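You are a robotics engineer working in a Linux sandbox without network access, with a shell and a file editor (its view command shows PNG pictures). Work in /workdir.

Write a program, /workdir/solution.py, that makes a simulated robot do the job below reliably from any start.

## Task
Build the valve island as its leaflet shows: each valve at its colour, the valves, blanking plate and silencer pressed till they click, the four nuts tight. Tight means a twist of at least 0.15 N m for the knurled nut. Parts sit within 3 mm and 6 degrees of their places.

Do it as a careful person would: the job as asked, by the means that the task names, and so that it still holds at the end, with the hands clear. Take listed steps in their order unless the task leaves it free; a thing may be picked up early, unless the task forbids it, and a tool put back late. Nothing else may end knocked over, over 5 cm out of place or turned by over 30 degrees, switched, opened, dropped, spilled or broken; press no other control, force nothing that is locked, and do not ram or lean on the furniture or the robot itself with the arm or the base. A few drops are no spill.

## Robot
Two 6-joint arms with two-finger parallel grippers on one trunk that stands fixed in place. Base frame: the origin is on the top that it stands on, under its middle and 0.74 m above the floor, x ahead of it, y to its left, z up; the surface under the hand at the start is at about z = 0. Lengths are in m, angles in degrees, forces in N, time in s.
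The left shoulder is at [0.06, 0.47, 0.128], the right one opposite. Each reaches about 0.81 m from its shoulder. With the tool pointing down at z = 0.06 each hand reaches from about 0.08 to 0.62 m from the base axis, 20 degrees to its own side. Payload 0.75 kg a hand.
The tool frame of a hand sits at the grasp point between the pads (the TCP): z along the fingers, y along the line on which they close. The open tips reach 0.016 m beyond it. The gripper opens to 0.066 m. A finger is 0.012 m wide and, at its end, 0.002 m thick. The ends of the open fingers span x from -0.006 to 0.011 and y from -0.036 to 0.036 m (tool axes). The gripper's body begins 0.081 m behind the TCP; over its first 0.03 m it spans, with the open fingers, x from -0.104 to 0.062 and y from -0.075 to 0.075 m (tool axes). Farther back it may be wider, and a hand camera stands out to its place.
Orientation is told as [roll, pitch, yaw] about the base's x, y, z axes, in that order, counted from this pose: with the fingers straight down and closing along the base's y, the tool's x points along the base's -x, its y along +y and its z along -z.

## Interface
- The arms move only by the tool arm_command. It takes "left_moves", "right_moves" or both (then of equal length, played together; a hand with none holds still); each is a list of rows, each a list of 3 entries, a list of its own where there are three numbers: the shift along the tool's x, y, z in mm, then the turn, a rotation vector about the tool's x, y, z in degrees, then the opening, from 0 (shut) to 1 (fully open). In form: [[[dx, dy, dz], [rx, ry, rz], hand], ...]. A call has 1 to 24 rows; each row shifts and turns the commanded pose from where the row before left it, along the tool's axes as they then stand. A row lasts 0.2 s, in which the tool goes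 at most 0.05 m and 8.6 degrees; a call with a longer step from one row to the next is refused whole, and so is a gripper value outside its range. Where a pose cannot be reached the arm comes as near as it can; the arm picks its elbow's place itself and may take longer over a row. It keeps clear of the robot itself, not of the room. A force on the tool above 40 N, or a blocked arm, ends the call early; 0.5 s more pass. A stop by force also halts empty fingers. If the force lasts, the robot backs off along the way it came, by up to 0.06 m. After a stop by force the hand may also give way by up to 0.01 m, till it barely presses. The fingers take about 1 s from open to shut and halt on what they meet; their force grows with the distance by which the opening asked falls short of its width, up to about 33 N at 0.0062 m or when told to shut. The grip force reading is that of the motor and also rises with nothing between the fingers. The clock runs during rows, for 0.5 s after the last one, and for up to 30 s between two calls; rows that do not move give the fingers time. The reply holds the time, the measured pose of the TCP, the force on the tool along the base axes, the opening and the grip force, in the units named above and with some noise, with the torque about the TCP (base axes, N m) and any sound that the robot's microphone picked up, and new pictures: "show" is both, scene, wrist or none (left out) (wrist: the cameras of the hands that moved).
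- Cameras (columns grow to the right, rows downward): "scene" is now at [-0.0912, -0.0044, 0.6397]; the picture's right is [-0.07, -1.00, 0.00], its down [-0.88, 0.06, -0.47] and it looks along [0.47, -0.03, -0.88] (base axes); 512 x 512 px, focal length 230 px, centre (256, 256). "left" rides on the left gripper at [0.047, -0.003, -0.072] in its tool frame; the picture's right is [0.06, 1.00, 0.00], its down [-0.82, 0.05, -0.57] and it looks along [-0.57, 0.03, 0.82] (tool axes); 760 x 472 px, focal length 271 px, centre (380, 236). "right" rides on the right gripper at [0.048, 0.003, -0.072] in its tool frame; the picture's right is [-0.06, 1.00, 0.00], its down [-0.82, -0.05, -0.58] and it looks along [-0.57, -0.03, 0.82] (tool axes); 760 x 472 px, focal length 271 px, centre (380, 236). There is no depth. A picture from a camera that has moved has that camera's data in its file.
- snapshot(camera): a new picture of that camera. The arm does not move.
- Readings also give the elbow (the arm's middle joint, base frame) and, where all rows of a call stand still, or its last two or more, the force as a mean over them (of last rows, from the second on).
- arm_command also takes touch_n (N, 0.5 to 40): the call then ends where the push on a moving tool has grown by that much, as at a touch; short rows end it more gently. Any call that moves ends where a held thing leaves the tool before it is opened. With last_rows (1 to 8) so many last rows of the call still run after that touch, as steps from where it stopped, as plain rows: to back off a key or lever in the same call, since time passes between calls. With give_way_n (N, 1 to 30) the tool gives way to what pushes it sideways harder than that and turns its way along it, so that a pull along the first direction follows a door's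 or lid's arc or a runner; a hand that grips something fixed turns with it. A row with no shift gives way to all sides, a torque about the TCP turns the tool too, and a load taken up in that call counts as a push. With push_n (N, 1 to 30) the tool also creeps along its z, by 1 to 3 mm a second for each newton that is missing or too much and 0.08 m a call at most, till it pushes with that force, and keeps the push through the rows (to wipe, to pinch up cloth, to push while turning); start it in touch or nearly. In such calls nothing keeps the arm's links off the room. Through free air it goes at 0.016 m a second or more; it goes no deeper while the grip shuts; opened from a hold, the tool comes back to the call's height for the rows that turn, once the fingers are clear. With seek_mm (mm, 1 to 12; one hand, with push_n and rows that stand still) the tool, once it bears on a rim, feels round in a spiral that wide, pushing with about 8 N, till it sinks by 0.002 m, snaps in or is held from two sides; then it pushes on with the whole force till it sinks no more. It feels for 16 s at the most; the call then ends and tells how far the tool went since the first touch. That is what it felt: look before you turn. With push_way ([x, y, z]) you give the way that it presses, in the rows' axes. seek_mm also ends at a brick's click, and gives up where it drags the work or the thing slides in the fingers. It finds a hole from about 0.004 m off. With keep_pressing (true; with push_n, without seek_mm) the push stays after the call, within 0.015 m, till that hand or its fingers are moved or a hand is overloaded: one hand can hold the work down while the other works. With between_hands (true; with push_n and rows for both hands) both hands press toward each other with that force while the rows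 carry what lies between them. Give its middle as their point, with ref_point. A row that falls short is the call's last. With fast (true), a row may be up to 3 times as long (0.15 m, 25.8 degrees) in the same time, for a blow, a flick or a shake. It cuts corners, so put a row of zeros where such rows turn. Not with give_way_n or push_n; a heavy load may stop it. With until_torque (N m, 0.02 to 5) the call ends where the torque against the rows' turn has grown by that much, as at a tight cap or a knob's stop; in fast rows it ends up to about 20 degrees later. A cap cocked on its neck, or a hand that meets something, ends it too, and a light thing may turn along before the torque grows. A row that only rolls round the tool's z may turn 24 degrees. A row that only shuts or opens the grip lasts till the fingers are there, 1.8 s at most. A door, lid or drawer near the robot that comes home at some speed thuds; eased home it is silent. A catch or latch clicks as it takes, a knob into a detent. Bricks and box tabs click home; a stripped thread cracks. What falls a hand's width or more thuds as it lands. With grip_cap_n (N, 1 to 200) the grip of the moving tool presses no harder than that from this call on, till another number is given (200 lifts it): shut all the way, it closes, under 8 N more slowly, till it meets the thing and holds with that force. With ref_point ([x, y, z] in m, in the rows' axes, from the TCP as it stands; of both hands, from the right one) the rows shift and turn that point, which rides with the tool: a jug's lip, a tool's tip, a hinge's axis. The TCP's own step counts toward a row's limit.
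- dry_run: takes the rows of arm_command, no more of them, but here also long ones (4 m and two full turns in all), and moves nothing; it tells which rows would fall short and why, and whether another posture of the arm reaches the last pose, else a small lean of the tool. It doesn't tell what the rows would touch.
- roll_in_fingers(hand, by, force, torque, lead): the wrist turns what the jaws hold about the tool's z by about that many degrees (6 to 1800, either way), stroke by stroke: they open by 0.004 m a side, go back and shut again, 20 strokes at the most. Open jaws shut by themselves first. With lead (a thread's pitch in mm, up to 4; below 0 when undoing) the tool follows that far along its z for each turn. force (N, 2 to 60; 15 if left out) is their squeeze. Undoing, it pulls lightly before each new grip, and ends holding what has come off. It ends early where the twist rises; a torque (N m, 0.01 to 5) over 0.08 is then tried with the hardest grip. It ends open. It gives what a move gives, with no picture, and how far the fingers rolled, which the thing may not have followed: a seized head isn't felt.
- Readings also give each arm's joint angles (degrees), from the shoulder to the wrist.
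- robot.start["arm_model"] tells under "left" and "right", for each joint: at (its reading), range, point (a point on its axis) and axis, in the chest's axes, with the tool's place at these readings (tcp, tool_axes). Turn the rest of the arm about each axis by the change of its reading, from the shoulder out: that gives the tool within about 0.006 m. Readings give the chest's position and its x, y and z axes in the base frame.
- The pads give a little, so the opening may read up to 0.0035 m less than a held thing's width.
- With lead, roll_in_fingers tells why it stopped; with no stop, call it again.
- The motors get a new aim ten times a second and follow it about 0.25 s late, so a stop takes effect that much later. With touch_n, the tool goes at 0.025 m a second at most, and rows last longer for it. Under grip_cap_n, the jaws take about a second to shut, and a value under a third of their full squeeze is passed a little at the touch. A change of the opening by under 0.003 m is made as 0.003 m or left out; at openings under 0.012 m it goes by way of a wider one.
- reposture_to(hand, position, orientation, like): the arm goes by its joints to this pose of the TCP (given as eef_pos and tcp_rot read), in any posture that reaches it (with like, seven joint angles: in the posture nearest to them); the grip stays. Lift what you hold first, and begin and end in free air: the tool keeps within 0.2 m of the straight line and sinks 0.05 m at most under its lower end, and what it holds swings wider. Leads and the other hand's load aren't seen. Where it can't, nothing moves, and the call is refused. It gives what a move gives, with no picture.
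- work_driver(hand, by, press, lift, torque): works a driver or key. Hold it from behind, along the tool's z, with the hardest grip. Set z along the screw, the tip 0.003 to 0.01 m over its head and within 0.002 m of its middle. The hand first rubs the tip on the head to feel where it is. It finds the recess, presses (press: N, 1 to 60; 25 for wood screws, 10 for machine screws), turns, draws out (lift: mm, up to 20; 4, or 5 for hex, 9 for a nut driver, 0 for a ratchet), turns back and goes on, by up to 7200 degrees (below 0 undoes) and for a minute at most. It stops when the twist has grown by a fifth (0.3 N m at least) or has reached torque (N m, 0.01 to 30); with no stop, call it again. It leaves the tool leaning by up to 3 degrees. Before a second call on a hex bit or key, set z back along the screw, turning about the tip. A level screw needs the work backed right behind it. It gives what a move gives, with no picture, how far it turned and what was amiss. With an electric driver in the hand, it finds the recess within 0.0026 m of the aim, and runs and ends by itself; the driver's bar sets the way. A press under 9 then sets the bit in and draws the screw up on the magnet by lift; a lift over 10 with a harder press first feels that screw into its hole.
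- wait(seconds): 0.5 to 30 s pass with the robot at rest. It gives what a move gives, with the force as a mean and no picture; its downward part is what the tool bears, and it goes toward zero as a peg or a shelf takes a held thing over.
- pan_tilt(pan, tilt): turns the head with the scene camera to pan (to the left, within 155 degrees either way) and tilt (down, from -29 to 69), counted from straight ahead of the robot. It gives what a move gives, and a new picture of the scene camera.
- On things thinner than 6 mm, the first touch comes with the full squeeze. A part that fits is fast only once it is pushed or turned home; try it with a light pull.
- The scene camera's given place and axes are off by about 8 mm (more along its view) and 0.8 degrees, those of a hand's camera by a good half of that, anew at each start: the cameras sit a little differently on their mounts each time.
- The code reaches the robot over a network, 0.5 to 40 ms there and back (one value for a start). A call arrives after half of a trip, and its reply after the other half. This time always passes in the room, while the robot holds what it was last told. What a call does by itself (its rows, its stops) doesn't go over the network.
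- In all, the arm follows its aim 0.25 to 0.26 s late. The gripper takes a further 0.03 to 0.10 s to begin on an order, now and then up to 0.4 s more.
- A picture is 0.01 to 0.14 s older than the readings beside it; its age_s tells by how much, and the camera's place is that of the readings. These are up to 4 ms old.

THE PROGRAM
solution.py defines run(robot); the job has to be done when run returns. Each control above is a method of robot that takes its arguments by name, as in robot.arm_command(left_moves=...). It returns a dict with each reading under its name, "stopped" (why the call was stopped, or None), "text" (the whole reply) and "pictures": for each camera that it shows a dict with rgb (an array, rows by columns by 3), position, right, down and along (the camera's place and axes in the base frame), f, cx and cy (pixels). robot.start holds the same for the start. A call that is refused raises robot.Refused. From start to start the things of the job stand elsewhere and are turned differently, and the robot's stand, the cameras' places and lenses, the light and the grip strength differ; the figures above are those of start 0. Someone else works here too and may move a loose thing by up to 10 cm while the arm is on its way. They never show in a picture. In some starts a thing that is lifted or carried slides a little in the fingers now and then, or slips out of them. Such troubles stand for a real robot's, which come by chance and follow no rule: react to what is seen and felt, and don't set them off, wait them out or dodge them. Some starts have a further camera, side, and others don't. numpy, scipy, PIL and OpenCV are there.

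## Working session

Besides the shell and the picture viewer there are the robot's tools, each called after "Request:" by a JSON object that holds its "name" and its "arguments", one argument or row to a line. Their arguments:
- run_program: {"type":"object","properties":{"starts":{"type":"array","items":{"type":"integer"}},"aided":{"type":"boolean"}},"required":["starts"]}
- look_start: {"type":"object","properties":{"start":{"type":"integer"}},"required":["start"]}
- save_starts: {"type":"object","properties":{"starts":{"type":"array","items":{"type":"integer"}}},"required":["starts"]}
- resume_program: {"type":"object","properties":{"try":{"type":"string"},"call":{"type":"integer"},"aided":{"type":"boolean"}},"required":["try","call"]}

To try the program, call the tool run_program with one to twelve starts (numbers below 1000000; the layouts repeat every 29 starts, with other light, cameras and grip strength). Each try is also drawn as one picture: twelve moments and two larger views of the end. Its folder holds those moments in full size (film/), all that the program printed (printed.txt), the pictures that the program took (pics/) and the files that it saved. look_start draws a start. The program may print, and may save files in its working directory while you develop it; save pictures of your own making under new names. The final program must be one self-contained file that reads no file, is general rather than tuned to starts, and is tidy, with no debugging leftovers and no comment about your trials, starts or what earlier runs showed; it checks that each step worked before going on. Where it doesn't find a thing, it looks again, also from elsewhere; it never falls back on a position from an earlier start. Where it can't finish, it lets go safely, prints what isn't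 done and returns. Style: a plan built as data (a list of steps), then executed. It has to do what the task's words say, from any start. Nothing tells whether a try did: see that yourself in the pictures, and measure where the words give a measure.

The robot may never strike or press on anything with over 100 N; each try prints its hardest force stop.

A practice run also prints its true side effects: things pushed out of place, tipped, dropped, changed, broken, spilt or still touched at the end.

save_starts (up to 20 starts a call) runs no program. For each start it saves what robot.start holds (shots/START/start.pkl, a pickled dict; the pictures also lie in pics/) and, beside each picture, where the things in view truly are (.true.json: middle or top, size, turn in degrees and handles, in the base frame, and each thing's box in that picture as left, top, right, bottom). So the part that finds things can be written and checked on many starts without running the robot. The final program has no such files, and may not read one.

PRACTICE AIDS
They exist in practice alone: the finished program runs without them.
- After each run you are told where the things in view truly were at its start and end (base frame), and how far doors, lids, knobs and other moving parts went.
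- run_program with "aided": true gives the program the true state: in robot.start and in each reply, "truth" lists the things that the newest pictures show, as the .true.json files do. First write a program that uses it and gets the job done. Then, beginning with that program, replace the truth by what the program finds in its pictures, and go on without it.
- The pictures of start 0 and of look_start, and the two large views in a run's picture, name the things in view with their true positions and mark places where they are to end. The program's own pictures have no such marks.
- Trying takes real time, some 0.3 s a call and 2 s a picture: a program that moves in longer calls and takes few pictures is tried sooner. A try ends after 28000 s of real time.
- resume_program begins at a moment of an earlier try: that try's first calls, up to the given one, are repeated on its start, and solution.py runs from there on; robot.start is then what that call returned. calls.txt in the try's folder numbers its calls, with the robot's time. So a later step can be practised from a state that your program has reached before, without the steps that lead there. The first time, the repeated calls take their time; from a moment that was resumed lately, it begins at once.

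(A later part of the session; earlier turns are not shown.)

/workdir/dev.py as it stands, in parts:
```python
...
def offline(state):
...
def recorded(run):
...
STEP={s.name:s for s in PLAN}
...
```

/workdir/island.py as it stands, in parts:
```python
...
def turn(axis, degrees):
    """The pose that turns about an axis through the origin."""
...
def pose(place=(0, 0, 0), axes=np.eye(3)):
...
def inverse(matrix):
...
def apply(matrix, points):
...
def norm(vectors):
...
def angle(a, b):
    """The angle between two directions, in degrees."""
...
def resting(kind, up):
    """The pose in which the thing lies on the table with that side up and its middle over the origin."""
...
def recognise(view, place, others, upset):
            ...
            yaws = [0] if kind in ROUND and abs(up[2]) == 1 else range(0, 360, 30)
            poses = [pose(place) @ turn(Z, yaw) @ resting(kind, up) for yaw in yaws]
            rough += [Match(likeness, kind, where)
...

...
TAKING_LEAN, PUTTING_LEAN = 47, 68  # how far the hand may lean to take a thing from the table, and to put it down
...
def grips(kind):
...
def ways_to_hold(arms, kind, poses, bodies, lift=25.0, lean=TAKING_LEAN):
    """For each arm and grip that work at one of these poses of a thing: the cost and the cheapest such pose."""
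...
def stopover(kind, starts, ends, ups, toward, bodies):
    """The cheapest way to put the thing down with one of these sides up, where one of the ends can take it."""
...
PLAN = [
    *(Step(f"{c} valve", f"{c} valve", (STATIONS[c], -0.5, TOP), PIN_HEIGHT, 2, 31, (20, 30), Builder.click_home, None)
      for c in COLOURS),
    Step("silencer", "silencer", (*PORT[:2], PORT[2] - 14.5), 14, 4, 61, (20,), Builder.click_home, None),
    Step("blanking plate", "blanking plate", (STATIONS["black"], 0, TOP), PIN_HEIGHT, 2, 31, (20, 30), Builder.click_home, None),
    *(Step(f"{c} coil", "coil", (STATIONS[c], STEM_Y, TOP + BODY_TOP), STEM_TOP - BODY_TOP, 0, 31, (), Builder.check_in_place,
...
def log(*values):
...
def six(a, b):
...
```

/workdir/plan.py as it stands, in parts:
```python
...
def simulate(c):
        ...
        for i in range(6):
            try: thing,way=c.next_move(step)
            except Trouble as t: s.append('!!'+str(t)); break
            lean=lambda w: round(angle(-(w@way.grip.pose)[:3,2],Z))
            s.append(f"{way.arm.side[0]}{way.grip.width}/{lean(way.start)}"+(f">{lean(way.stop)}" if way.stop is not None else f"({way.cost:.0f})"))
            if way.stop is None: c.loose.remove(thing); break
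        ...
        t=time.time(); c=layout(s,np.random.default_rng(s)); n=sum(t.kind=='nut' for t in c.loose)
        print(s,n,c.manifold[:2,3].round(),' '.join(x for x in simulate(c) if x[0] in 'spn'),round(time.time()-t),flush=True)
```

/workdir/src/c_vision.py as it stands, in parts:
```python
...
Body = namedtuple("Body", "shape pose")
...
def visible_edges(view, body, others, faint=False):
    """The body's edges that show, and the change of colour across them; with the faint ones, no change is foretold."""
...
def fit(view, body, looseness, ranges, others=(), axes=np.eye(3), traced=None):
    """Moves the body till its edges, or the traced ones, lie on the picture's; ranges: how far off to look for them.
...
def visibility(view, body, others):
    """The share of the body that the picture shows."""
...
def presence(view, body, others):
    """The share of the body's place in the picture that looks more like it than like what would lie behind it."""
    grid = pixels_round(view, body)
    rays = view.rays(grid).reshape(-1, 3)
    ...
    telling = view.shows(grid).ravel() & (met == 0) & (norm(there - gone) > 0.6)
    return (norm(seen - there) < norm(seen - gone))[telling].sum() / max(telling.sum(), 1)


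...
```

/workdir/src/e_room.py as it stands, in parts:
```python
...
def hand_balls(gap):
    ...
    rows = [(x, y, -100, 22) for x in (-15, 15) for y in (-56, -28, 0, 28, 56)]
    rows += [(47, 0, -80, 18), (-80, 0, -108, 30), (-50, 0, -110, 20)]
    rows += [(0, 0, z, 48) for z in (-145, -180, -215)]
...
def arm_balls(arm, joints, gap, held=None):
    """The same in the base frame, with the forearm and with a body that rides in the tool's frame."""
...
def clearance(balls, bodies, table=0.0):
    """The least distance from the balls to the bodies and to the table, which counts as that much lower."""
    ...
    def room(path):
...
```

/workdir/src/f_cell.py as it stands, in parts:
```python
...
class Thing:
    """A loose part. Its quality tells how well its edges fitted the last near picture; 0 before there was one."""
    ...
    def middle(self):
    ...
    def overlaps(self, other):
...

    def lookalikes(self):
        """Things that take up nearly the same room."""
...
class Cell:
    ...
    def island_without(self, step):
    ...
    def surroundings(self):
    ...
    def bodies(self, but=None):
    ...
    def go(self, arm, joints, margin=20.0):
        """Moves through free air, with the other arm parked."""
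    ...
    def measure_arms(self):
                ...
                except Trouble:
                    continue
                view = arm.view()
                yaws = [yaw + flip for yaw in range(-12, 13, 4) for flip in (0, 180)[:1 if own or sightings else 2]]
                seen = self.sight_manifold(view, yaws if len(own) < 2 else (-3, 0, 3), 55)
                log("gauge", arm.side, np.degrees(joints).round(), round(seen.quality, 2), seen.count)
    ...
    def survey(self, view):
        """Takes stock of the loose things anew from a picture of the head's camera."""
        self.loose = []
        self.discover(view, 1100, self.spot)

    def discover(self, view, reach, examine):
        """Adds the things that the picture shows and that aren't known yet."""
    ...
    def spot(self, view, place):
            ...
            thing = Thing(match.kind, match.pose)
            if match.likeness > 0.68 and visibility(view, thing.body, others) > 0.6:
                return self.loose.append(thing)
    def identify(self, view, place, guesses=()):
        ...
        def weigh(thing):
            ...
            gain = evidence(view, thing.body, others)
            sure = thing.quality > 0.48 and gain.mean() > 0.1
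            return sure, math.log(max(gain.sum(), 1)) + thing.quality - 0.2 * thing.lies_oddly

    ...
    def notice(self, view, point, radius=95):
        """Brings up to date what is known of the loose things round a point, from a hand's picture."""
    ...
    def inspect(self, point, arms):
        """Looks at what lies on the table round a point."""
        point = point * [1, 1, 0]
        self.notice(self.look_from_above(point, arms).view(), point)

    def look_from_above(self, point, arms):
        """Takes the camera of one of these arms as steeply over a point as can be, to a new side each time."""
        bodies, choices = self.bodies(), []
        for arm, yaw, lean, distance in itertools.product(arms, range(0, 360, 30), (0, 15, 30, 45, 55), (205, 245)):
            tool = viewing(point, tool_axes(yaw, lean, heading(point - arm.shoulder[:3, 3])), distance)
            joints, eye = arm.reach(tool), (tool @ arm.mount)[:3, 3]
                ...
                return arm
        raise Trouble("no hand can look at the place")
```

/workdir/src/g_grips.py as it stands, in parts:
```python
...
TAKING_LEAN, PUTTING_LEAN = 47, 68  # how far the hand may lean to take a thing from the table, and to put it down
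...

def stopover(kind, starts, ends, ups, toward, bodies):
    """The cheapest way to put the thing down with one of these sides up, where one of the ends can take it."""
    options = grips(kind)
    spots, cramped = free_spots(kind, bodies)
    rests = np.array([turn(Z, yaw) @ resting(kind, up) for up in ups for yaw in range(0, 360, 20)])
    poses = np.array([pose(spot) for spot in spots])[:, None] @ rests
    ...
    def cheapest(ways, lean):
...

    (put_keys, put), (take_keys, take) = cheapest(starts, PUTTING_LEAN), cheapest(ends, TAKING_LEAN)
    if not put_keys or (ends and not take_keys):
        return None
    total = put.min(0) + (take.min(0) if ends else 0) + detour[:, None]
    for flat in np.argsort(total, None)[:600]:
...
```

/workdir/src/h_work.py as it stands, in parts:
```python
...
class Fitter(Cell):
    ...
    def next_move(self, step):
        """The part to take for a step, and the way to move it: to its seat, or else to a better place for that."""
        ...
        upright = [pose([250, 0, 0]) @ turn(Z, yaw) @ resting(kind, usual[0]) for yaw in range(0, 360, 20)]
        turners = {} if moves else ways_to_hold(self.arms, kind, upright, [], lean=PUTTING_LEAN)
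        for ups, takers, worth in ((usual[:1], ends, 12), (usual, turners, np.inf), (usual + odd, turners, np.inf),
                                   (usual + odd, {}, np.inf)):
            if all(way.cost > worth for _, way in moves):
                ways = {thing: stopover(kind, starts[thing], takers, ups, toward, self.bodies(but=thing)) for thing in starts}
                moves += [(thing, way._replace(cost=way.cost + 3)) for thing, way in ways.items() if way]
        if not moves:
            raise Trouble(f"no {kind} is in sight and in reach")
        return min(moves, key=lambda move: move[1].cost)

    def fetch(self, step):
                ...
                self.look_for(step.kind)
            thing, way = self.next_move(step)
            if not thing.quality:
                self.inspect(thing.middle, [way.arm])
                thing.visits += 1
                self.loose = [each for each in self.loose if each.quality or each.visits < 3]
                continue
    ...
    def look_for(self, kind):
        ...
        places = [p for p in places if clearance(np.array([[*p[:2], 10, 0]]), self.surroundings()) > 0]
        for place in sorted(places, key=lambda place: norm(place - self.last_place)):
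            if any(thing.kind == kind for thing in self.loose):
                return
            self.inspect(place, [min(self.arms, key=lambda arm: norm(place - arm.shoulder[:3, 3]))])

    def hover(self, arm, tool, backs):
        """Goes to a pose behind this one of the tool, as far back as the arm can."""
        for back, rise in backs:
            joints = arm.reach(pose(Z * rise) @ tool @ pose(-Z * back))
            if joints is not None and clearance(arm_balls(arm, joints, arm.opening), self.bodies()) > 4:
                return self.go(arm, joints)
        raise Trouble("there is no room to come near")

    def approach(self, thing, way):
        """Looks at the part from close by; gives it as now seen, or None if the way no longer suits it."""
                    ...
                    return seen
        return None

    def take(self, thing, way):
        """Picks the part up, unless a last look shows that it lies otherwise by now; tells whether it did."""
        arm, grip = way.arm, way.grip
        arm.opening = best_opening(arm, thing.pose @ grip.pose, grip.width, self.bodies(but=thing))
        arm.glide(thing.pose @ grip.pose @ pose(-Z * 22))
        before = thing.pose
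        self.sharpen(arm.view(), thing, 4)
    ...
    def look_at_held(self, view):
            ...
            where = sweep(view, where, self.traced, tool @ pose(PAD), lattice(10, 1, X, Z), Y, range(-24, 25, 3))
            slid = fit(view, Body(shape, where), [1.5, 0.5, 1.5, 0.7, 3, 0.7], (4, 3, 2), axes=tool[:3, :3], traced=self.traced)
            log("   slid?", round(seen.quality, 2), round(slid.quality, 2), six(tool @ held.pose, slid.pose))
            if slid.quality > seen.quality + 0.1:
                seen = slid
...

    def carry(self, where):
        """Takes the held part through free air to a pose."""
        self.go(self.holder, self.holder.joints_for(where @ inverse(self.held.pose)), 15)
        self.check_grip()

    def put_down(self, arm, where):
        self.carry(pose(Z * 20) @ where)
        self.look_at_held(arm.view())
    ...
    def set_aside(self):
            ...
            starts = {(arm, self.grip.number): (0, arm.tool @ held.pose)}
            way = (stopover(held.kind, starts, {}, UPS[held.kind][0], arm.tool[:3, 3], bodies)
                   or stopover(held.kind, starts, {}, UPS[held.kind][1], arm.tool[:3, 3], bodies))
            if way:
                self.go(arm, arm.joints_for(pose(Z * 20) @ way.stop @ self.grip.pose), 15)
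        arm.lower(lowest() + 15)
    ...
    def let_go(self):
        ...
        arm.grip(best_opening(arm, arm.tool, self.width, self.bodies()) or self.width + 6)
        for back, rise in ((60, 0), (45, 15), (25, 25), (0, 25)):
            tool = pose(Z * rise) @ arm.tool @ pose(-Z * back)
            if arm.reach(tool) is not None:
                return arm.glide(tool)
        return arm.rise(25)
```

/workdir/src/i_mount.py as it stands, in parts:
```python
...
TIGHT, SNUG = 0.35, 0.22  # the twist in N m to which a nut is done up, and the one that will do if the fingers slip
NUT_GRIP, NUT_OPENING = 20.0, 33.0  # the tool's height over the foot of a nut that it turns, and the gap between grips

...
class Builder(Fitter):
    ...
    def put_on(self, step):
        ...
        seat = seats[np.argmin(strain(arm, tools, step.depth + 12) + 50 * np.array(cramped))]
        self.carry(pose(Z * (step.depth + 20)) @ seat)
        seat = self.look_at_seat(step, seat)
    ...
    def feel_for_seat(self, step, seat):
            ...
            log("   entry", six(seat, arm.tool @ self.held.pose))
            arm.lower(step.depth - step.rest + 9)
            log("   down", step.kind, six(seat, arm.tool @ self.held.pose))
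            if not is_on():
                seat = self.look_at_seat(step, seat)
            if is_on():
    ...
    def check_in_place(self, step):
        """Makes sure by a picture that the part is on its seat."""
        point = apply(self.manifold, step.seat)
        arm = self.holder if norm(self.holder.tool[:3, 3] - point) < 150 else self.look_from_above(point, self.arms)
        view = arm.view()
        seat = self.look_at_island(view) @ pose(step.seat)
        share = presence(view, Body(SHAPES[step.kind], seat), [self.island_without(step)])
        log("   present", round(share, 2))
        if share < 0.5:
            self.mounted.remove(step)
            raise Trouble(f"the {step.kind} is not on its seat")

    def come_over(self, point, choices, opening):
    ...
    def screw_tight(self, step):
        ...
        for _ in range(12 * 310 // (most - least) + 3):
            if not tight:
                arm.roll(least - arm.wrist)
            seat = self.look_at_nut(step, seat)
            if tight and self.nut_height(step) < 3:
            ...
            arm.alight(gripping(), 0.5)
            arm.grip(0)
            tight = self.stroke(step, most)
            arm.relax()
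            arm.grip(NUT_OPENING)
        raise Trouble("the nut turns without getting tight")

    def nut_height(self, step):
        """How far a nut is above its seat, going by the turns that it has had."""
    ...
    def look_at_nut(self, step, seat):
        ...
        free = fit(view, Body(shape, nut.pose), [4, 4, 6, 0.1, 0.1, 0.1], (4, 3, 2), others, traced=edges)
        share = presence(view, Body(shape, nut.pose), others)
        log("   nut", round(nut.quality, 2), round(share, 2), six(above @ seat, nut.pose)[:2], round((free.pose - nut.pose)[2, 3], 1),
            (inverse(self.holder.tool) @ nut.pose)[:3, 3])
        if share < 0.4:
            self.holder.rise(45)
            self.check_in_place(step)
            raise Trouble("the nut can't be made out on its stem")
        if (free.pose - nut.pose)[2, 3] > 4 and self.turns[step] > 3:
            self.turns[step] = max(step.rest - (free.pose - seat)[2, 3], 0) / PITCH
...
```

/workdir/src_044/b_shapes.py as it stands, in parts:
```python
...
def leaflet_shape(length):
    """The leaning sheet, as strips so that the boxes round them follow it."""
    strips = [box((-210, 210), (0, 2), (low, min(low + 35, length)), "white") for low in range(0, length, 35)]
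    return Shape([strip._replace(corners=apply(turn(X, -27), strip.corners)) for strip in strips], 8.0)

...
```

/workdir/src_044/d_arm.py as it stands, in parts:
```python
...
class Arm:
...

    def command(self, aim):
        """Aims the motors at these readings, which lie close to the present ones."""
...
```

```bash
cd /workdir && cat > e1.py <<'E'
from sub import sub
sub('src/e_room.py',
('''    rows += [(47, 0, -80, 18),''','''    rows += [(x, y, -83, 12) for x in (-24, 0, 24) for y in range(-64, 65, 16) if abs(x) + abs(y) > 40]
    rows += [(47, 0, -80, 18),'''))
sub('src/b_shapes.py',
('''    return Shape([strip._replace(corners=apply(turn(X, -27), strip.corners)) for strip in strips], 8.0)''',
'''    strips = [strip._replace(corners=apply(turn(X, -27), strip.corners)) for strip in strips]
    return Shape(strips + [box((-200, 200), (12, 0.45 * length), (0, 15), "white", False)], 8.0)'''),
('''"""The leaning sheet, as strips so that the boxes round them follow it."""''','''"""The leaning sheet, as strips so that the boxes round them follow it, and its stand."""'''))
sub('src/c_vision.py',
('''    """The share of the body's place in the picture that looks more like it than like what would lie behind it."""
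''','''    """The share of the body's edges that show, plus the share of its place that looks more like it than like a gap."""
'''),
('''    return (norm(seen - there) < norm(seen - gone))[telling].sum() / max(telling.sum(), 1)
''','''    edges = visible_edges(view, body, others, faint=True)
    return (fit(view, body, [0.5, 0.5, 0.3, 0.2, 0.2, 2], (3, 2), others, traced=edges).quality
            + (norm(seen - there) < norm(seen - gone))[telling].sum() / max(telling.sum(), 1))
'''))
sub('src/f_cell.py',
('''    def lookalikes(self):''','''    def has_room(self, bodies):
        """Whether it could lie like this beside the bodies and the robot's feet."""
        corners = apply(self.pose, SHAPES[self.kind].corners)
        return (clearance(np.c_[corners, np.zeros(len(corners))], bodies, np.inf) > -7
                and all(norm(self.middle[:2] - foot) > radius for foot, radius in FEET))

    def lookalikes(self):'''),
('''        """Takes stock of the loose things anew from a picture of the head's camera."""
        self.loose = []
        self.discover(view, 1100, self.spot)
''','''        """Takes stock of the loose things anew from a picture of the head's camera; hidden ones may still be there."""
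        hidden = [Thing(t.kind, t.pose) for t in self.loose if visibility(view, t.body, [self.island]) < 0.7]
        self.loose = []
        self.discover(view, 1100, self.spot)
        self.loose += [thing for thing in hidden if not any(thing.overlaps(other) for other in self.loose)]
'''),
('''            if match.likeness > 0.68 and visibility(view, thing.body, others) > 0.6:''',
'''            if match.likeness > 0.68 and visibility(view, thing.body, others) > 0.6 and thing.has_room(self.surroundings()):'''),
('''            sure = thing.quality > 0.48 and gain.mean() > 0.1
''','''            sure = thing.quality > 0.48 and gain.mean() > 0.1 and thing.has_room([*self.surroundings(), self.island])
'''),
('''        """Looks at what lies on the table round a point."""
        point = point * [1, 1, 0]
        self.notice(self.look_from_above(point, arms).view(), point)
''','''        """Looks at what lies on the table round a point, if one of the arms can."""
        point = point * [1, 1, 0]
        arm = self.look_from_above(point, arms) or self.look_from_above(point, self.arms)
        if arm:
            self.notice(arm.view(), point)
'''),
('''to a new side each time."""''','''to a new side each time.

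        Gives that arm, or None if there is no room.
        """'''),
('''        raise Trouble("no hand can look at the place")
''','''        return None


'''))
sub('src/h_work.py',
('''        for ups, takers, worth in ((usual[:1], ends, 12), (usual, turners, np.inf), (usual + odd, turners, np.inf),
                                   (usual + odd, {}, np.inf)):
            if all(way.cost > worth for _, way in moves):
                ways = {thing: stopover(kind, starts[thing], takers, ups, toward, self.bodies(but=thing)) for thing in starts}
                moves += [(thing, way._replace(cost=way.cost + 3)) for thing, way in ways.items() if way]
        if not moves:
            raise Trouble(f"no {kind} is in sight and in reach")
        return min(moves, key=lambda move: move[1].cost)
''','''        for ups, takers, bother in ((usual[:1], ends, 3), (usual, turners, 25), (usual + odd, turners, 35), (usual + odd, {}, 60)):
            if all(way.cost > bother + 9 for _, way in moves):
                ways = {thing: stopover(kind, starts[thing], takers, ups, toward, self.bodies(but=thing)) for thing in starts}
                moves += [(thing, way._replace(cost=way.cost + bother)) for thing, way in ways.items() if way]
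        return min(moves, key=lambda move: move[1].cost, default=(None, None))
'''),
('''        turners = {} if moves else ways_to_hold(self.arms, kind, upright, [], lean=PUTTING_LEAN)
''','''        turners = ways_to_hold(self.arms, kind, upright, [], lean=PUTTING_LEAN)
'''),
('''            thing, way = self.next_move(step)
            if not thing.quality:
                self.inspect(thing.middle, [way.arm])
''','''            thing, way = self.next_move(step)
            thing = thing or min((each for each in self.loose if each.kind == step.kind), key=lambda each: each.quality)
            if not thing.quality:
                self.inspect(thing.middle, [way.arm] if way else self.arms)
'''),
('''                continue
            self.last_place''','''                continue
            if not way:
                raise Trouble(f"no hand can get at the {step.kind}")
            self.last_place'''),
('''        for place in sorted(places, key=lambda place: norm(place - self.last_place)):
            if any(thing.kind == kind for thing in self.loose):
                return
            self.inspect(place, [min(self.arms, key=lambda arm: norm(place - arm.shoulder[:3, 3]))])
''','''        places.sort(key=lambda place: norm(place - self.last_place))
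        for place in [thing.middle for thing in self.loose if thing.kind == kind] + places:
            self.inspect(place, [min(self.arms, key=lambda arm: norm(place - arm.shoulder[:3, 3]))])
            if any(thing.kind == kind and thing.quality for thing in self.loose):
                return
        raise Trouble(f"no {kind} is to be found")
'''),
('''        arm.glide(thing.pose @ grip.pose @ pose(-Z * 22))
''','''        arm.glide(arm.backed_off(thing.pose @ grip.pose, [(22, 0), (12, 12), (0, 18)]))
'''),
('''        for back, rise in backs:
            joints = arm.reach(pose(Z * rise) @ tool @ pose(-Z * back))
            if joints is not None and clearance(arm_balls(arm, joints, arm.opening), self.bodies()) > 4:
                return self.go(arm, joints)
        raise Trouble("there is no room to come near")
''','''        for back, rise in backs:
            joints = arm.reach(pose(Z * rise) @ tool @ pose(-Z * back))
            if joints is not None and clearance(arm_balls(arm, joints, arm.opening), self.bodies()) > 4:
                return self.go(arm, joints)
        arm.failures.append(tool)
        raise Trouble("there is no room to come near")
'''),
('''[1.5, 0.5, 1.5, 0.7, 3, 0.7], (4, 3, 2)''','''[1.5, 0.5, 1.5, 2, 3, 2], (4, 3, 2)'''),
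('''slid.quality > seen.quality + 0.1''','''slid.quality > seen.quality + 0.07'''),
('''    def carry(self, where):
        """Takes the held part through free air to a pose."""
        self.go(self.holder, self.holder.joints_for(where @ inverse(self.held.pose)), 15)
''','''    def carry(self, where, least):
        """Takes the held part through free air to some way above a pose: at least that far."""
        tool = self.holder.backed_off(where @ inverse(self.held.pose), [(0, least + more) for more in (12, 8, 4, 0)])
        self.go(self.holder, self.holder.joints_for(tool), 15)
'''),
('self.carry(pose(Z * 20) @ where)','self.carry(where, 8)'),
('''        for back, rise in ((60, 0), (45, 15), (25, 25), (0, 25)):
            tool = pose(Z * rise) @ arm.tool @ pose(-Z * back)
            if arm.reach(tool) is not None:
                return arm.glide(tool)
        return arm.rise(25)
''','''        tool = arm.backed_off(arm.tool, [(60, 0), (45, 15), (25, 25), (0, 25)])
        if arm.reach(tool) is None:
            arm.rise(25)
        else:
            arm.glide(tool)
'''))
sub('src/d_arm.py',
('''    def command(self, aim):''','''    def backed_off(self, tool, ways):
        """The first pose, so far back along the fingers and so far up from this one, that is in reach; else the last."""
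        poses = [pose(Z * rise) @ tool @ pose(-Z * back) for back, rise in ways]
        return next((each for each in poses if self.reach(each) is not None), poses[-1])

    def command(self, aim):'''))
sub('src/i_mount.py',
('self.carry(pose(Z * (step.depth + 20)) @ seat)','self.carry(seat, step.depth + 8)'),
('''            arm.lower(step.depth - step.rest + 9)
            log("   down", step.kind, six(seat, arm.tool @ self.held.pose))
            if not is_on():
''','''            height = np.inf
            while self.offset(seat)[2] < height - 1.5 and not is_on():
                height = self.offset(seat)[2]
                arm.lower(height - step.rest + 5)
                log("   down", step.kind, six(seat, arm.tool @ self.held.pose))
                if self.offset(seat)[2] > step.depth - 3.5:
                    break
            if not is_on():
'''),
('''        """Makes sure by a picture that the part is on its seat."""
        point = apply(self.manifold, step.seat)
        arm = self.holder if norm(self.holder.tool[:3, 3] - point) < 150 else self.look_from_above(point, self.arms)
        view = arm.view()
        seat = self.look_at_island(view) @ pose(step.seat)
        share = presence(view, Body(SHAPES[step.kind], seat), [self.island_without(step)])
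        log("   present", round(share, 2))
        if share < 0.5:
            self.mounted.remove(step)
            raise Trouble(f"the {step.kind} is not on its seat")
''','''        """Makes sure that the part is on its seat, by pictures from several sides if there is a doubt."""
        point = apply(self.manifold, step.seat)
        arm = self.holder if norm(self.holder.tool[:3, 3] - point) < 150 else None
        for _ in range(4):
            if arm:
                view = arm.view()
                seat = self.look_at_island(view) @ pose(step.seat)
                seen = presence(view, Body(SHAPES[step.kind], seat), [self.island_without(step)])
                log("   present", round(seen, 2))
                if seen > 0.87:
                    return
            arm = self.look_from_above(point, self.arms)
        self.mounted.remove(step)
        raise Trouble(f"the {step.kind} is not on its seat")
'''),
('NUT_GRIP, NUT_OPENING = 20.0, 33.0','NUT_GRIP, NUT_OPENING = 20.5, 39.0'),
('''            if not tight:
                arm.roll(least - arm.wrist)
''','''            arm.rise(5)
            if not tight:
                arm.roll(least - arm.wrist)
'''),
('''            arm.grip(0)
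            tight = self.stroke(step, most)
''','''            arm.grip(0)
            if not -4 < arm.gap - self.width < 3:
                self.let_go()
                self.check_in_place(step)
                raise Trouble("the fingers don't find the nut")
            tight = self.stroke(step, most)
'''),
('''        share = presence(view, Body(shape, nut.pose), others)
        log("   nut", round(nut.quality, 2), round(share, 2), six(''','''        log("   nut", round(nut.quality, 2), six('''),
('''        if share < 0.4:
            self.holder.rise(45)
            self.check_in_place(step)
            raise Trouble("the nut can't be made out on its stem")
''',''))
sub('plan.py',("            try: thing,way=c.next_move(step)\n","            try:\n                thing,way=c.next_move(step)\n                if not way: raise Trouble('none')\n"),(" if x[0] in 'spn')",")"))
E
python e1.py && sh build.sh && (python plan.py 0 > o1.txt & python plan.py 1 > o2.txt; wait; cat o1.txt o2.txt | sort -n | python -c "
import sys,re
for l in sys.stdin:
    w=l.split(); print(w[0],[x for x in w if ':' in x and ('!' in x or x.count(',')>1 or int((re.findall(r'\((\d+)',x) or [0])[0])>(14 if x[0]=='s' else 7))],end='; ')")
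```

```text
0 ['v:l60/0>0,l9/45>45,l30/0(0)']; 1 ['v:l60/30>30,l60/30>60,r30/15(4)', 'c:r28/30(8)']; 2 ['v:l60/0>0,l9/45>45,l30/15(4)', 'n:!!none']; 3 []; 4 []; 5 []; 6 ['v:l60/0>0,l9/45>45,l30/15(4)', 'c:r28/30(8)']; 7 ['n:!!none']; 8 []; 9 ['c:r28/30(8)']; 10 ['v:l60/0>0,l9/30>60,l30/0(0)', 'v:l60/0>0,l9/45>45,l30/15(4)']; 11 []; 12 ['n:!!none']; 13 ['v:r9/15>15,l9/15>15,l9/45>45,l30/15(4)']; 14 []; 15 []; 16 []; 17 []; 18 ['p:l60/15(10)']; 19 ['v:l60/0>0,l9/45>45,r30/15(4)']; 20 ['v:l9/15>15,l9/30>60,l30/0(0)', 'v:l60/0>0,l9/45>45,l30/15(4)', 'c:r28/30(9)']; 21 []; 22 ['v:l60/15>15,l9/45>45,l30/15(4)']; 23 []; 24 []; 25 []; 26 ['v:l60/0>0,l9/45>45,l30/15(4)', 's:r18/30(15)']; 27 ['s:r18/30(16)']; 28 ['v:r9/15>15,l9/15>15,l9/45>45,l30/15(4)', 'p:r60/15(9)']; 
```

```bash
cd /workdir && cat > t72.py <<'E'
from dev import *
def state(run,i):
    c=offline(f'runs/{run}/ready.pkl'); c.__class__=Builder; r=recorded('runs/'+run)[i]
    c.mounted=r['mounted']; c.loose=r['loose']; c.manifold=r['manifold']
    for a in c.arms: a.failures=[]
    return c
def sim(c,name):
    step=STEP[name]
    for i in range(5):
        t0=time.time(); thing,way=c.next_move(step)
        if not way: print('none'); break
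        lean=lambda w: round(angle(-(w@way.grip.pose)[:3,2],Z))
        print(thing.middle.round(),way.arm.side,way.grip.width,lean(way.start),round(way.cost,1),None if way.stop is None else (way.stop[:3,3].round(),lean(way.stop)),round(time.time()-t0,1))
        if way.stop is None: break
        thing.pose=way.stop
if __name__=='__main__':
    sim(state('045_start11',44),'yellow valve'); print()
    sim(state('045_start12',121),'blue coil'); print()
    sim(state('045_start12',73),'red coil')
    c=state('045_start12',121); c.mounted=PLAN[:13]; c.loose=[Thing('nut',pose([466,63,0]),1)]; sim(c,'blue nut')
E
python t72.py
```

```text
[222. 351.  15.] left 60 0 68.4 (array([217., 348.,  15.]), 0) 3.0
[245. 325.  15.] left 9 45 25.7 (array([220., 125.,   0.]), 45) 0.5
[220. 125.  36.] right 30 15 3.9 None 0.5

[400. -43.  14.] right 40 15 11.6 (array([418., -56.,   0.]), 15) 0.7
[420. -50.  14.] right 28 0 0.7 None 0.5

[186. -25.  14.] left 28 0 0.0 None 1.1
[466.  63.   7.] left 23 0 5.9 (array([195., -50.,   0.]), 0) 0.8
[195. -50.   7.] right 23 0 0.0 None 0.3
```

```bash
cd /workdir && cat > t73.py <<'E'
from t72 import *
c=state('045_start11',44); kind='yellow valve'; th=[t for t in c.loose if t.kind==kind][0]
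st=ways_to_hold(c.arms,kind,[th.pose],c.bodies(but=th)); G=grips(kind)
print([(a.side,n,G[n].width,round(v[0],1)) for (a,n),v in st.items()])
usual,odd=UPS[kind]
up=[pose([250, 0, 0]) @ turn(Z, yaw) @ resting(kind, usual[0]) for yaw in range(0, 360, 20)]
tu=ways_to_hold(c.arms,kind,up,[],lean=PUTTING_LEAN)
print([(a.side,n,G[n].width,round(v[0],1),round(angle(-G[n].pose[:3,2],Z))) for (a,n),v in sorted(tu.items(),key=lambda kv:kv[1][0])])
E
python t73.py
```

```text
[('left', 55, 9, np.float64(82.6)), ('left', 66, 9, np.float64(82.6)), ('left', 85, 60, np.float64(7.4)), ('left', 86, 60, np.float64(6.0)), ('left', 87, 60, np.float64(7.4)), ('left', 88, 60, np.float64(9.4)), ('left', 89, 60, np.float64(12.2)), ('left', 109, 60, np.float64(7.4)), ('left', 110, 60, np.float64(6.0)), ('left', 111, 60, np.float64(7.4)), ('left', 112, 60, np.float64(9.4)), ('left', 113, 60, np.float64(12.2))]
[('left', 18, 30, np.float64(0.0), 0), ('left', 42, 30, np.float64(0.0), 0), ('right', 18, 30, np.float64(0.0), 0), ('right', 42, 30, np.float64(0.0), 0), ('left', 17, 30, np.float64(1.4), 15), ('left', 41, 30, np.float64(1.4), 15), ('right', 17, 30, np.float64(1.4), 15), ('right', 41, 30, np.float64(1.4), 15), ('left', 19, 30, np.float64(1.4), 15), ('left', 43, 30, np.float64(1.4), 15), ('right', 19, 30, np.float64(1.4), 15), ('right', 43, 30, np.float64(1.4), 15), ('left', 52, 9, np.float64(3.0), 0), ('left', 63, 9, np.float64(3.0), 0), ('right', 52, 9, np.float64(3.0), 0), ('right', 63, 9, np.float64(3.0), 0), ('left', 16, 30, np.float64(3.4), 30), ('left', 40, 30, np.float64(3.4), 30), ('right', 16, 30, np.float64(3.4), 30), ('right', 40, 30, np.float64(3.4), 30), ('left', 20, 30, np.float64(3.4), 30), ('left', 44, 30, np.float64(3.4), 30), ('right', 20, 30, np.float64(3.4), 30), ('right',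 44, 30, np.float64(3.4), 30), ('left', 53, 9, np.float64(4.4), 15), ('left', 64, 9, np.float64(4.4), 15), ('right', 53, 9, np.float64(4.4), 15), ('right', 64, 9, np.float64(4.4), 15), ('left', 51, 9, np.float64(4.4), 15), ('left', 62, 9, np.float64(4.4), 15), ('right', 51, 9, np.float64(4.4), 15), ('right', 62, 9, np.float64(4.4), 15), ('left', 80, 60, np.float64(6.0), 0), ('left', 104, 60, np.float64(6.0), 0), ('right', 80, 60, np.float64(6.0), 0), ('right', 104, 60, np.float64(6.0), 0), ('left', 15, 30, np.float64(6.2), 45), ('left', 39, 30, np.float64(6.2), 45), ('right', 15, 30, np.float64(6.2), 45), ('right', 39, 30, np.float64(6.2), 45), ('left', 21, 30, np.float64(6.2), 45), ('left', 45, 30, np.float64(6.2), 45), ('right', 21, 30, np.float64(6.2), 45), ('right', 45, 30, np.float64(6.2), 45), ('left', 50, 9, np.float64(6.4), 30), ('left', 61, 9, np.float64(6.4), 30), ('right', 50, 9, np.float64(6.4), 30), ('right', 61, 9, np.float64(6.4), 30), ('left', 54, 9, np.float64(6.4), 30), ('left', 65, 9, np.float64(6.4), 30), ('right', 54, 9, np.float64(6.4), 30), ('right', 65, 9, np.float64(6.4), 30), ('left', 81, 60, np.float64(7.4), 15), ('left', 105, 60, np.float64(7.4), 15), ('right', 81, 60, np.float64(7.4), 15), ('right', 105, 60, np.float64(7.4), 15), ('left', 79, 60, np.float64(7.4), 15), ('left', 103, 60, np.float64(7.4), 15), ('right', 79, 60, np.float64(7.4), 15), ('right', 103, 60, np.float64(7.4), 15), ('left', 55, 9, np.float64(9.2), 45), ('left', 66, 9, np.float64(9.2), 45), ('right', 55, 9, np.float64(9.2), 45), ('right', 66, 9, np.float64(9.2), 45), ('left', 49, 9, np.float64(9.2), 45), ('left', 60, 9, np.float64(9.2), 45), ('right', 49, 9, np.float64(9.2), 45), ('right', 60, 9, np.float64(9.2), 45), ('left', 78, 60, np.float64(9.4), 30), ('left', 102, 60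, np.float64(9.4), 30), ('right', 78, 60, np.float64(9.4), 30), ('right', 102, 60, np.float64(9.4), 30), ('left', 82, 60, np.float64(9.4), 30), ('left', 106, 60, np.float64(9.4), 30), ('right', 82, 60, np.float64(9.4), 30), ('right', 106, 60, np.float64(9.4), 30), ('left', 14, 30, np.float64(9.8), 60), ('right', 14, 30, np.float64(9.8), 60), ('left', 46, 30, np.float64(9.8), 60), ('right', 46, 30, np.float64(9.8), 60), ('left', 83, 60, np.float64(12.2), 45), ('left', 107, 60, np.float64(12.2), 45), ('right', 83, 60, np.float64(12.2), 45), ('right', 107, 60, np.float64(12.2), 45), ('left', 77, 60, np.float64(12.2), 45), ('left', 101, 60, np.float64(12.2), 45), ('right', 77, 60, np.float64(12.2), 45), ('right', 101, 60, np.float64(12.2), 45), ('left', 56, 9, np.float64(12.8), 60), ('left', 67, 9, np.float64(12.8), 60), ('right', 56, 9, np.float64(12.8), 60), ('right', 67, 9, np.float64(12.8), 60), ('left', 48, 9, np.float64(12.8), 60), ('left', 59, 9, np.float64(12.8), 60), ('right', 48, 9, np.float64(12.8), 60), ('right', 59, 9, np.float64(12.8), 60), ('left', 108, 60, np.float64(15.8), 60), ('right', 108, 60, np.float64(15.8), 60), ('left', 76, 60, np.float64(15.8), 60), ('right', 76, 60, np.float64(15.8), 60)]
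```

```bash
cd /workdir && cat > e1.py <<'E'
from sub import sub
sub('src/g_grips.py',
('''def stopover(kind, starts, ends, ups, toward, bodies):
    """The cheapest way to put the thing down with one of these sides up, where one of the ends can take it."""''',
'''def stopover(kind, starts, ends, up, toward, bodies):
    """The cheapest way to put the thing down with that side up, where one of the ends can take it; else None."""'''),
('resting(kind, up) for up in ups for yaw','resting(kind, up) for yaw'),
('''    (put_keys, put), (take_keys, take) = cheapest(starts, PUTTING_LEAN), cheapest(ends, TAKING_LEAN)
    if not put_keys or (ends and not take_keys):
        return None
''','''    put_keys, put = cheapest(starts, PUTTING_LEAN)
    take_keys, take = cheapest(ends if put_keys else {}, TAKING_LEAN)
    if not put_keys or (ends and not take_keys):
        return None
'''))
sub('src/h_work.py',
('''        for ups, takers, bother in ((usual[:1], ends, 3), (usual, turners, 25), (usual + odd, turners, 35), (usual + odd, {}, 60)):
            if all(way.cost > bother + 9 for _, way in moves):
                ways = {thing: stopover(kind, starts[thing], takers, ups, toward, self.bodies(but=thing)) for thing in starts}
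                moves += [(thing, way._replace(cost=way.cost + bother)) for thing, way in ways.items() if way]
''','''        for ups, takers, bother in ((usual[:1], ends, 3), (usual, turners, 25), (odd, turners, 35), (usual + odd, {}, 60)):
            if all(way.cost > bother + 9 for _, way in moves):
                for (thing, ways), up in itertools.product(starts.items(), ups):
                    way = stopover(kind, ways, takers, up, toward, self.bodies(but=thing))
                    moves += [(thing, way._replace(cost=way.cost + bother))] if way else []
'''),
('''            way = (stopover(held.kind, starts, {}, UPS[held.kind][0], arm.tool[:3, 3], bodies)
                   or stopover(held.kind, starts, {}, UPS[held.kind][1], arm.tool[:3, 3], bodies))
            if way:
''','''            ways = (stopover(held.kind, starts, {}, up, arm.tool[:3, 3], bodies) for ups in UPS[held.kind] for up in ups)
            way = next(filter(None, ways), None)
            if way:
'''))
E
python e1.py && sh full.sh && python t72.py
```

```text
[222. 351.  15.] left 60 0 48.9 (array([209., 325.,  15.]), 0) 0.9
[245. 325.  15.] left 9 45 24.9 (array([170., 150.,   0.]), 45) 0.5
[170. 150.  36.] right 30 15 3.9 None 0.5

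[400. -43.  14.] right 40 15 11.6 (array([418., -56.,   0.]), 15) 0.7
[420. -50.  14.] right 28 0 0.7 None 0.5

[186. -25.  14.] left 28 0 0.0 None 1.1
[466.  63.   7.] left 23 0 5.9 (array([195., -50.,   0.]), 0) 0.8
[195. -50.   7.] right 23 0 0.0 None 0.3
```

Request:
{"name": "run_program", "arguments": {
  "starts": [6,12,10,11,14,15]
}}

```text
start 6: the program ran to its end; ended at 1855 s after 1265 calls; force stops 0; side effects: none; picture: runs/046_start6/film.png
truly, at the start (base frame, m): valve manifold middle [0.374, 0.029, 0.025], turned -96.0 degrees; solenoid coil middle [0.211, -0.034, 0.014], turned -95.0 degrees; solenoid coil middle [0.131, -0.158, 0.014], turned -66.0 degrees; solenoid coil middle [0.158, -0.3, 0.014], turned 180.0 degrees; solenoid coil middle [0.464, -0.312, 0.014], turned -156.0 degrees; red valve middle [0.289, 0.348, 0.036], turned -90.0 degrees; knurled nut middle [0.514, 0.213, 0.007], turned -92.0 degrees; green valve middle [0.197, 0.083, 0.015], turned -78.0 degrees; knurled nut middle [0.233, 0.291, 0.007], turned -4.0 degrees; yellow valve middle [0.242, 0.438, 0.015], turned 2.0 degrees; knurled nut middle [0.452, 0.413, 0.007], turned -75.0 degrees; blue valve middle [0.137, 0.294, 0.015], turned -65.0 degrees; knurled nut middle [0.421, 0.517, 0.007], turned 134.0 degrees; silencer middle [0.23, -0.334, 0.009], turned -84.0 degrees; blanking plate middle [0.209, -0.199, 0.01], turned -132.0 degrees; silencer holder middle [0.38, -0.305, 0.009], turned -90.0 degrees
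truly, at the end (base frame, m): valve manifold middle [0.374, 0.029, 0.025], turned -96.0 degrees; solenoid coil middle [0.408, 0.131, 0.08], turned -95.0 degrees; solenoid coil middle [0.403, 0.083, 0.08], turned -97.0 degrees; solenoid coil middle [0.398, 0.036, 0.08], turned -96.0 degrees; solenoid coil middle [0.393, -0.013, 0.08], turned -95.0 degrees; red valve middle [0.388, 0.133, 0.07], turned -96.0 degrees; knurled nut middle [0.387, -0.012, 0.101], turned 179.0 degrees; green valve middle [0.383, 0.086, 0.07], turned -96.0 degrees; knurled nut middle [0.392, 0.037, 0.101], turned -107.0 degrees; yellow valve middle [0.378, 0.038, 0.07], turned -95.0 degrees; knurled nut middle [0.402, 0.132, 0.101], turned -172.0 degrees; blue valve middle [0.374, -0.01, 0.07], turned -96.0 degrees; knurled nut middle [0.397, 0.084, 0.101], turned 32.0 degrees; silencer middle [0.372, -0.108, 0.063], turned 149.0 degrees; blanking plate middle [0.369, -0.058, 0.044], turned -96.0 degrees; silencer holder middle [0.38, -0.305, 0.009], turned -90.0 degrees
yellow nut: the left arm didn't get where it was sent
blue nut: the left arm has no clear way

start 12: the program ran to its end; ended at 2147 s after 1295 calls; force stops 0; side effects: none; picture: runs/046_start12/film.png
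truly, at the start (base frame, m): valve manifold middle [0.309, -0.112, 0.025], turned -88.0 degrees; solenoid coil middle [0.398, -0.043, 0.014], turned 10.0 degrees; solenoid coil middle [0.171, -0.249, 0.014], turned -81.0 degrees; solenoid coil middle [0.185, -0.024, 0.014], turned -44.0 degrees; solenoid coil middle [0.411, -0.255, 0.014], turned -106.0 degrees; red valve middle [0.321, 0.299, 0.036], turned -65.0 degrees; knurled nut middle [0.401, 0.108, 0.007], turned -98.0 degrees; green valve middle [0.167, 0.091, 0.015], turned -61.0 degrees; knurled nut middle [0.466, 0.063, 0.007], turned -122.0 degrees; yellow valve middle [0.19, 0.272, 0.015], turned 70.0 degrees; knurled nut middle [0.478, 0.283, 0.007], turned 97.0 degrees; blue valve middle [0.33, 0.22, 0.036], turned -55.0 degrees; knurled nut middle [0.383, 0.411, 0.007], turned 110.0 degrees; silencer middle [0.323, -0.388, 0.009], turned -65.0 degrees; blanking plate middle [0.515, -0.418, 0.01], turned -117.0 degrees; gaskets carton middle [0.695, 0.44, 0.035], turned -86.0 degrees
truly, at the end (base frame, m): valve manifold middle [0.309, -0.112, 0.025], turned -88.0 degrees; solenoid coil middle [0.334, -0.15, 0.08], turned -88.0 degrees; solenoid coil middle [0.331, -0.054, 0.08], turned -89.0 degrees; solenoid coil middle [0.332, -0.102, 0.08], turned -88.0 degrees; solenoid coil middle [0.329, -0.005, 0.08], turned -89.0 degrees; red valve middle [0.308, -0.006, 0.07], turned -88.0 degrees; knurled nut middle [0.324, -0.054, 0.101], turned -47.0 degrees; green valve middle [0.31, -0.054, 0.07], turned -88.0 degrees; knurled nut middle [0.326, -0.102, 0.101], turned 103.0 degrees; yellow valve middle [0.312, -0.102, 0.07], turned -88.0 degrees; knurled nut middle [0.322, -0.006, 0.101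], turned 12.0 degrees; blue valve middle [0.314, -0.15, 0.07], turned -88.0 degrees; knurled nut middle [0.328, -0.15, 0.101], turned -142.0 degrees; silencer middle [0.325, -0.248, 0.063], turned 0.0 degrees; blanking plate middle [0.315, -0.198, 0.044], turned -88.0 degrees; silencer holder middle [0.38, -0.405, 0.009], turned -90.0 degrees
green valve: the left arm has no clear way
red coil: the right arm didn't get where it was sent
yellow coil: the right arm was stopped in row 6 (right hand): the held thing left the tool; the commanded pose is now the measured one
yellow coil: the right arm was stopped in row 4 (right hand): the held thing left the tool; the commanded pose is now the measured one
red nut: the left arm was stopped in row 5 (left hand): the held thing left the tool; the commanded pose is now the measured one

start 10: the program ran to its end; ended at 1685 s after 1135 calls; force stops 0; side effects: none; picture: runs/046_start10/film.png
truly, at the start (base frame, m): valve manifold middle [0.305, -0.044, 0.025], turned -87.0 degrees; solenoid coil middle [0.404, -0.146, 0.014], turned 128.0 degrees; solenoid coil middle [0.194, -0.001, 0.014], turned 55.0 degrees; solenoid coil middle [0.166, -0.067, 0.014], turned -33.0 degrees; solenoid coil middle [0.455, -0.415, 0.014], turned -87.0 degrees; red valve middle [0.151, 0.301, 0.015], turned 142.0 degrees; knurled nut middle [0.319, 0.163, 0.007], turned -93.0 degrees; green valve middle [0.193, 0.184, 0.015], turned -130.0 degrees; knurled nut middle [0.353, 0.226, 0.007], turned -69.0 degrees; yellow valve middle [0.256, 0.479, 0.015], turned 137.0 degrees; knurled nut middle [0.433, 0.344, 0.007], turned 97.0 degrees; blue valve middle [0.284, 0.271, 0.015], turned 44.0 degrees;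 knurled nut middle [0.498, 0.423, 0.007], turned -57.0 degrees; silencer middle [0.287, -0.46, 0.009], turned -170.0 degrees; blanking plate middle [0.423, -0.247, 0.01], turned -11.0 degrees; silencer holder middle [0.38, -0.355, 0.009], turned -90.0 degrees
truly, at the end (base frame, m): valve manifold middle [0.304, -0.044, 0.025], turned -87.0 degrees; solenoid coil middle [0.329, -0.081, 0.08], turned -87.0 degrees; solenoid coil middle [0.327, -0.033, 0.08], turned -88.0 degrees; solenoid coil middle [0.323, 0.062, 0.08], turned -89.0 degrees; solenoid coil middle [0.325, 0.015, 0.08], turned -87.0 degrees; red valve middle [0.303, 0.061, 0.07], turned -87.0 degrees; knurled nut middle [0.321, -0.034, 0.101], turned 0.0 degrees; green valve middle [0.305, 0.014, 0.07], turned -87.0 degrees; knurled nut middle [0.323, -0.082, 0.101], turned 147.0 degrees; yellow valve middle [0.307, -0.034, 0.07], turned -88.0 degrees; knurled nut middle [0.317, 0.062, 0.101], turned 25.0 degrees; blue valve middle [0.309, -0.082, 0.07], turned -88.0 degrees; knurled nut middle [0.319, 0.014, 0.101], turned -139.0 degrees; silencer middle [0.322, -0.18, 0.063], turned 103.0 degrees; blanking plate middle [0.311, -0.13, 0.044], turned -87.0 degrees; silencer holder middle [0.38, -0.355, 0.009], turned -90.0 degrees

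start 11: the program ran to its end; ended at 1694 s after 1103 calls; force stops 0; side effects: none; picture: runs/046_start11/film.png
truly, at the start (base frame, m): valve manifold middle [0.228, -0.113, 0.025], turned 89.0 degrees; solenoid coil middle [0.393, -0.204, 0.014], turned -62.0 degrees; solenoid coil middle [0.406, -0.288, 0.014], turned 70.0 degrees; solenoid coil middle [0.248, -0.317, 0.014], turned -179.0 degrees; solenoid coil middle [0.494, -0.475, 0.014], turned 95.0 degrees; red valve middle [0.131, 0.244, 0.015], turned -138.0 degrees; knurled nut middle [0.448, 0.004, 0.007], turned 161.0 degrees; green valve middle [0.257, 0.133, 0.015], turned 115.0 degrees; knurled nut middle [0.336, 0.199, 0.007], turned 63.0 degrees; yellow valve middle [0.223, 0.354, 0.015], turned 80.0 degrees; knurled nut middle [0.363, 0.295, 0.007], turned -1.0 degrees; blue valve middle [0.37, 0.11, 0.036], turned -104.0 degrees; knurled nut middle [0.285, 0.437, 0.007], turned 136.0 degrees; silencer middle [0.348, -0.289, 0.009], turned 108.0 degrees; blanking plate middle [0.455, -0.39, 0.01], turned -55.0 degrees; valve island leaflet middle [0.585, -0.047, 0.133], turned -90.0 degrees
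truly, at the end (base frame, m): valve manifold middle [0.228, -0.113, 0.025], turned 89.0 degrees; solenoid coil middle [0.205, -0.073, 0.08], turned 89.0 degrees; solenoid coil middle [0.205, -0.122, 0.08], turned 89.0 degrees; solenoid coil middle [0.203, -0.218, 0.08], turned 90.0 degrees; solenoid coil middle [0.204, -0.17, 0.08], turned 88.0 degrees; red valve middle [0.224, -0.218, 0.07], turned 89.0 degrees; knurled nut middle [0.21, -0.218, 0.101], turned -47.0 degrees; green valve middle [0.224, -0.17, 0.07], turned 90.0 degrees; knurled nut middle [0.21, -0.17, 0.101], turned 148.0 degrees; yellow valve middle [0.225, -0.122, 0.07], turned 90.0 degrees; knurled nut middle [0.211, -0.074, 0.101], turned -108.0 degrees; blue valve middle [0.225, -0.074, 0.07], turned 89.0 degrees; knurled nut middle [0.211, -0.122, 0.101], turned 6.0 degrees; silencer middle [0.219, 0.024, 0.063], turned -124.0 degrees; blanking plate middle [0.226, -0.026, 0.044], turned 89.0 degrees; silencer holder middle [0.38, -0.405, 0.009], turned -90.0 degrees

start 14: the program ran to its end; ended at 1764 s after 1154 calls; force stops 1, the hardest at 40 N; side effects: none; picture: runs/046_start14/film.png
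truly, at the start (base frame, m): valve manifold middle [0.22, -0.122, 0.025], turned -54.0 degrees; solenoid coil middle [0.461, -0.336, 0.014], turned 31.0 degrees; solenoid coil middle [0.253, -0.33, 0.014], turned 166.0 degrees; solenoid coil middle [0.215, -0.543, 0.014], turned -158.0 degrees; solenoid coil middle [0.413, -0.547, 0.014], turned -82.0 degrees; red valve middle [0.338, 0.298, 0.015], turned -48.0 degrees; knurled nut middle [0.317, 0.106, 0.007], turned 98.0 degrees; green valve middle [0.421, 0.069, 0.015], turned 166.0 degrees; knurled nut middle [0.554, 0.125, 0.007], turned 82.0 degrees; yellow valve middle [0.32, 0.423, 0.015], turned 162.0 degrees; knurled nut middle [0.556, 0.239, 0.007], turned -149.0 degrees; blue valve middle [0.241, 0.165, 0.015], turned 169.0 degrees; knurled nut middle [0.524, 0.37, 0.007], turned 51.0 degrees; silencer middle [0.338, -0.327, 0.009], turned -43.0 degrees; blanking plate middle [0.408, -0.246, 0.01], turned 38.0 degrees; valve island leaflet middle [0.622, -0.185, 0.133], turned -84.0 degrees
truly, at the end (base frame, m): valve manifold middle [0.22, -0.122, 0.025], turned -54.0 degrees; solenoid coil middle [0.233, -0.101, 0.08], turned -59.0 degrees; solenoid coil middle [0.204, -0.061, 0.08], turned -54.0 degrees; solenoid coil middle [0.261, -0.14, 0.08], turned -56.0 degrees; solenoid coil middle [0.176, -0.023, 0.08], turned -54.0 degrees; red valve middle [0.16, -0.035, 0.07], turned -54.0 degrees; knurled nut middle [0.171, -0.027, 0.101], turned 50.0 degrees; green valve middle [0.188, -0.074, 0.07], turned -53.0 degrees; knurled nut middle [0.256, -0.143, 0.101], turned 83.0 degrees; yellow valve middle [0.217, -0.112, 0.07], turned -54.0 degrees; knurled nut middle [0.228, -0.104, 0.101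], turned -131.0 degrees; blue valve middle [0.245, -0.151, 0.07], turned -54.0 degrees; knurled nut middle [0.199, -0.065, 0.101], turned -10.0 degrees; silencer middle [0.31, -0.225, 0.063], turned 41.0 degrees; blanking plate middle [0.273, -0.19, 0.044], turned -54.0 degrees; silencer holder middle [0.38, -0.405, 0.009], turned -90.0 degrees
silencer: the silencer can't be made out in the fingers

start 15: the program ran to its end; ended at 1592 s after 1069 calls; force stops 0; side effects: none; picture: runs/046_start15/film.png
truly, at the start (base frame, m): valve manifold middle [0.248, 0.095, 0.025], turned 177.0 degrees; solenoid coil middle [0.341, -0.015, 0.014], turned -124.0 degrees; solenoid coil middle [0.283, -0.143, 0.014], turned 29.0 degrees; solenoid coil middle [0.436, -0.106, 0.014], turned -85.0 degrees; solenoid coil middle [0.268, -0.026, 0.014], turned 50.0 degrees; red valve middle [0.213, 0.405, 0.015], turned -162.0 degrees; knurled nut middle [0.324, 0.215, 0.007], turned 62.0 degrees; green valve middle [0.126, 0.216, 0.015], turned -51.0 degrees; knurled nut middle [0.427, 0.215, 0.007], turned 168.0 degrees; yellow valve middle [0.295, 0.53, 0.015], turned -58.0 degrees; knurled nut middle [0.397, 0.33, 0.007], turned -95.0 degrees; blue valve middle [0.236, 0.261, 0.015], turned -141.0 degrees; knurled nut middle [0.4, 0.484, 0.007], turned 30.0 degrees; silencer middle [0.403, -0.404, 0.009], turned 123.0 degrees; blanking plate middle [0.278, -0.259, 0.01], turned 171.0 degrees; silencer holder middle [0.38, -0.305, 0.009], turned -90.0 degrees
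truly, at the end (base frame, m): valve manifold middle [0.248, 0.095, 0.025], turned 177.0 degrees; solenoid coil middle [0.304, 0.07, 0.08], turned 177.0 degrees; solenoid coil middle [0.256, 0.072, 0.08], turned 175.0 degrees; solenoid coil middle [0.209, 0.075, 0.08], turned 178.0 degrees; solenoid coil middle [0.352, 0.067, 0.08], turned 177.0 degrees; red valve middle [0.353, 0.087, 0.07], turned 178.0 degrees; knurled nut middle [0.256, 0.078, 0.101], turned -116.0 degrees; green valve middle [0.305, 0.09, 0.07], turned 177.0 degrees; knurled nut middle [0.352, 0.073, 0.101], turned 1.0 degrees; yellow valve middle [0.257, 0.092, 0.07], turned 177.0 degrees; knurled nut middle [0.304, 0.076, 0.101], turned 90.0 degrees; blue valve middle [0.209, 0.094, 0.07], turned 177.0 degrees; knurled nut middle [0.208, 0.08, 0.101], turned -152.0 degrees; silencer middle [0.111, 0.091, 0.063], turned -69.0 degrees; blanking plate middle [0.161, 0.096, 0.044], turned 177.0 degrees; silencer holder middle [0.38, -0.305, 0.009], turned -90.0 degrees
blue valve: the left arm was stopped in row 5 (left hand): the held thing left the tool; the commanded pose is now the measured one
```

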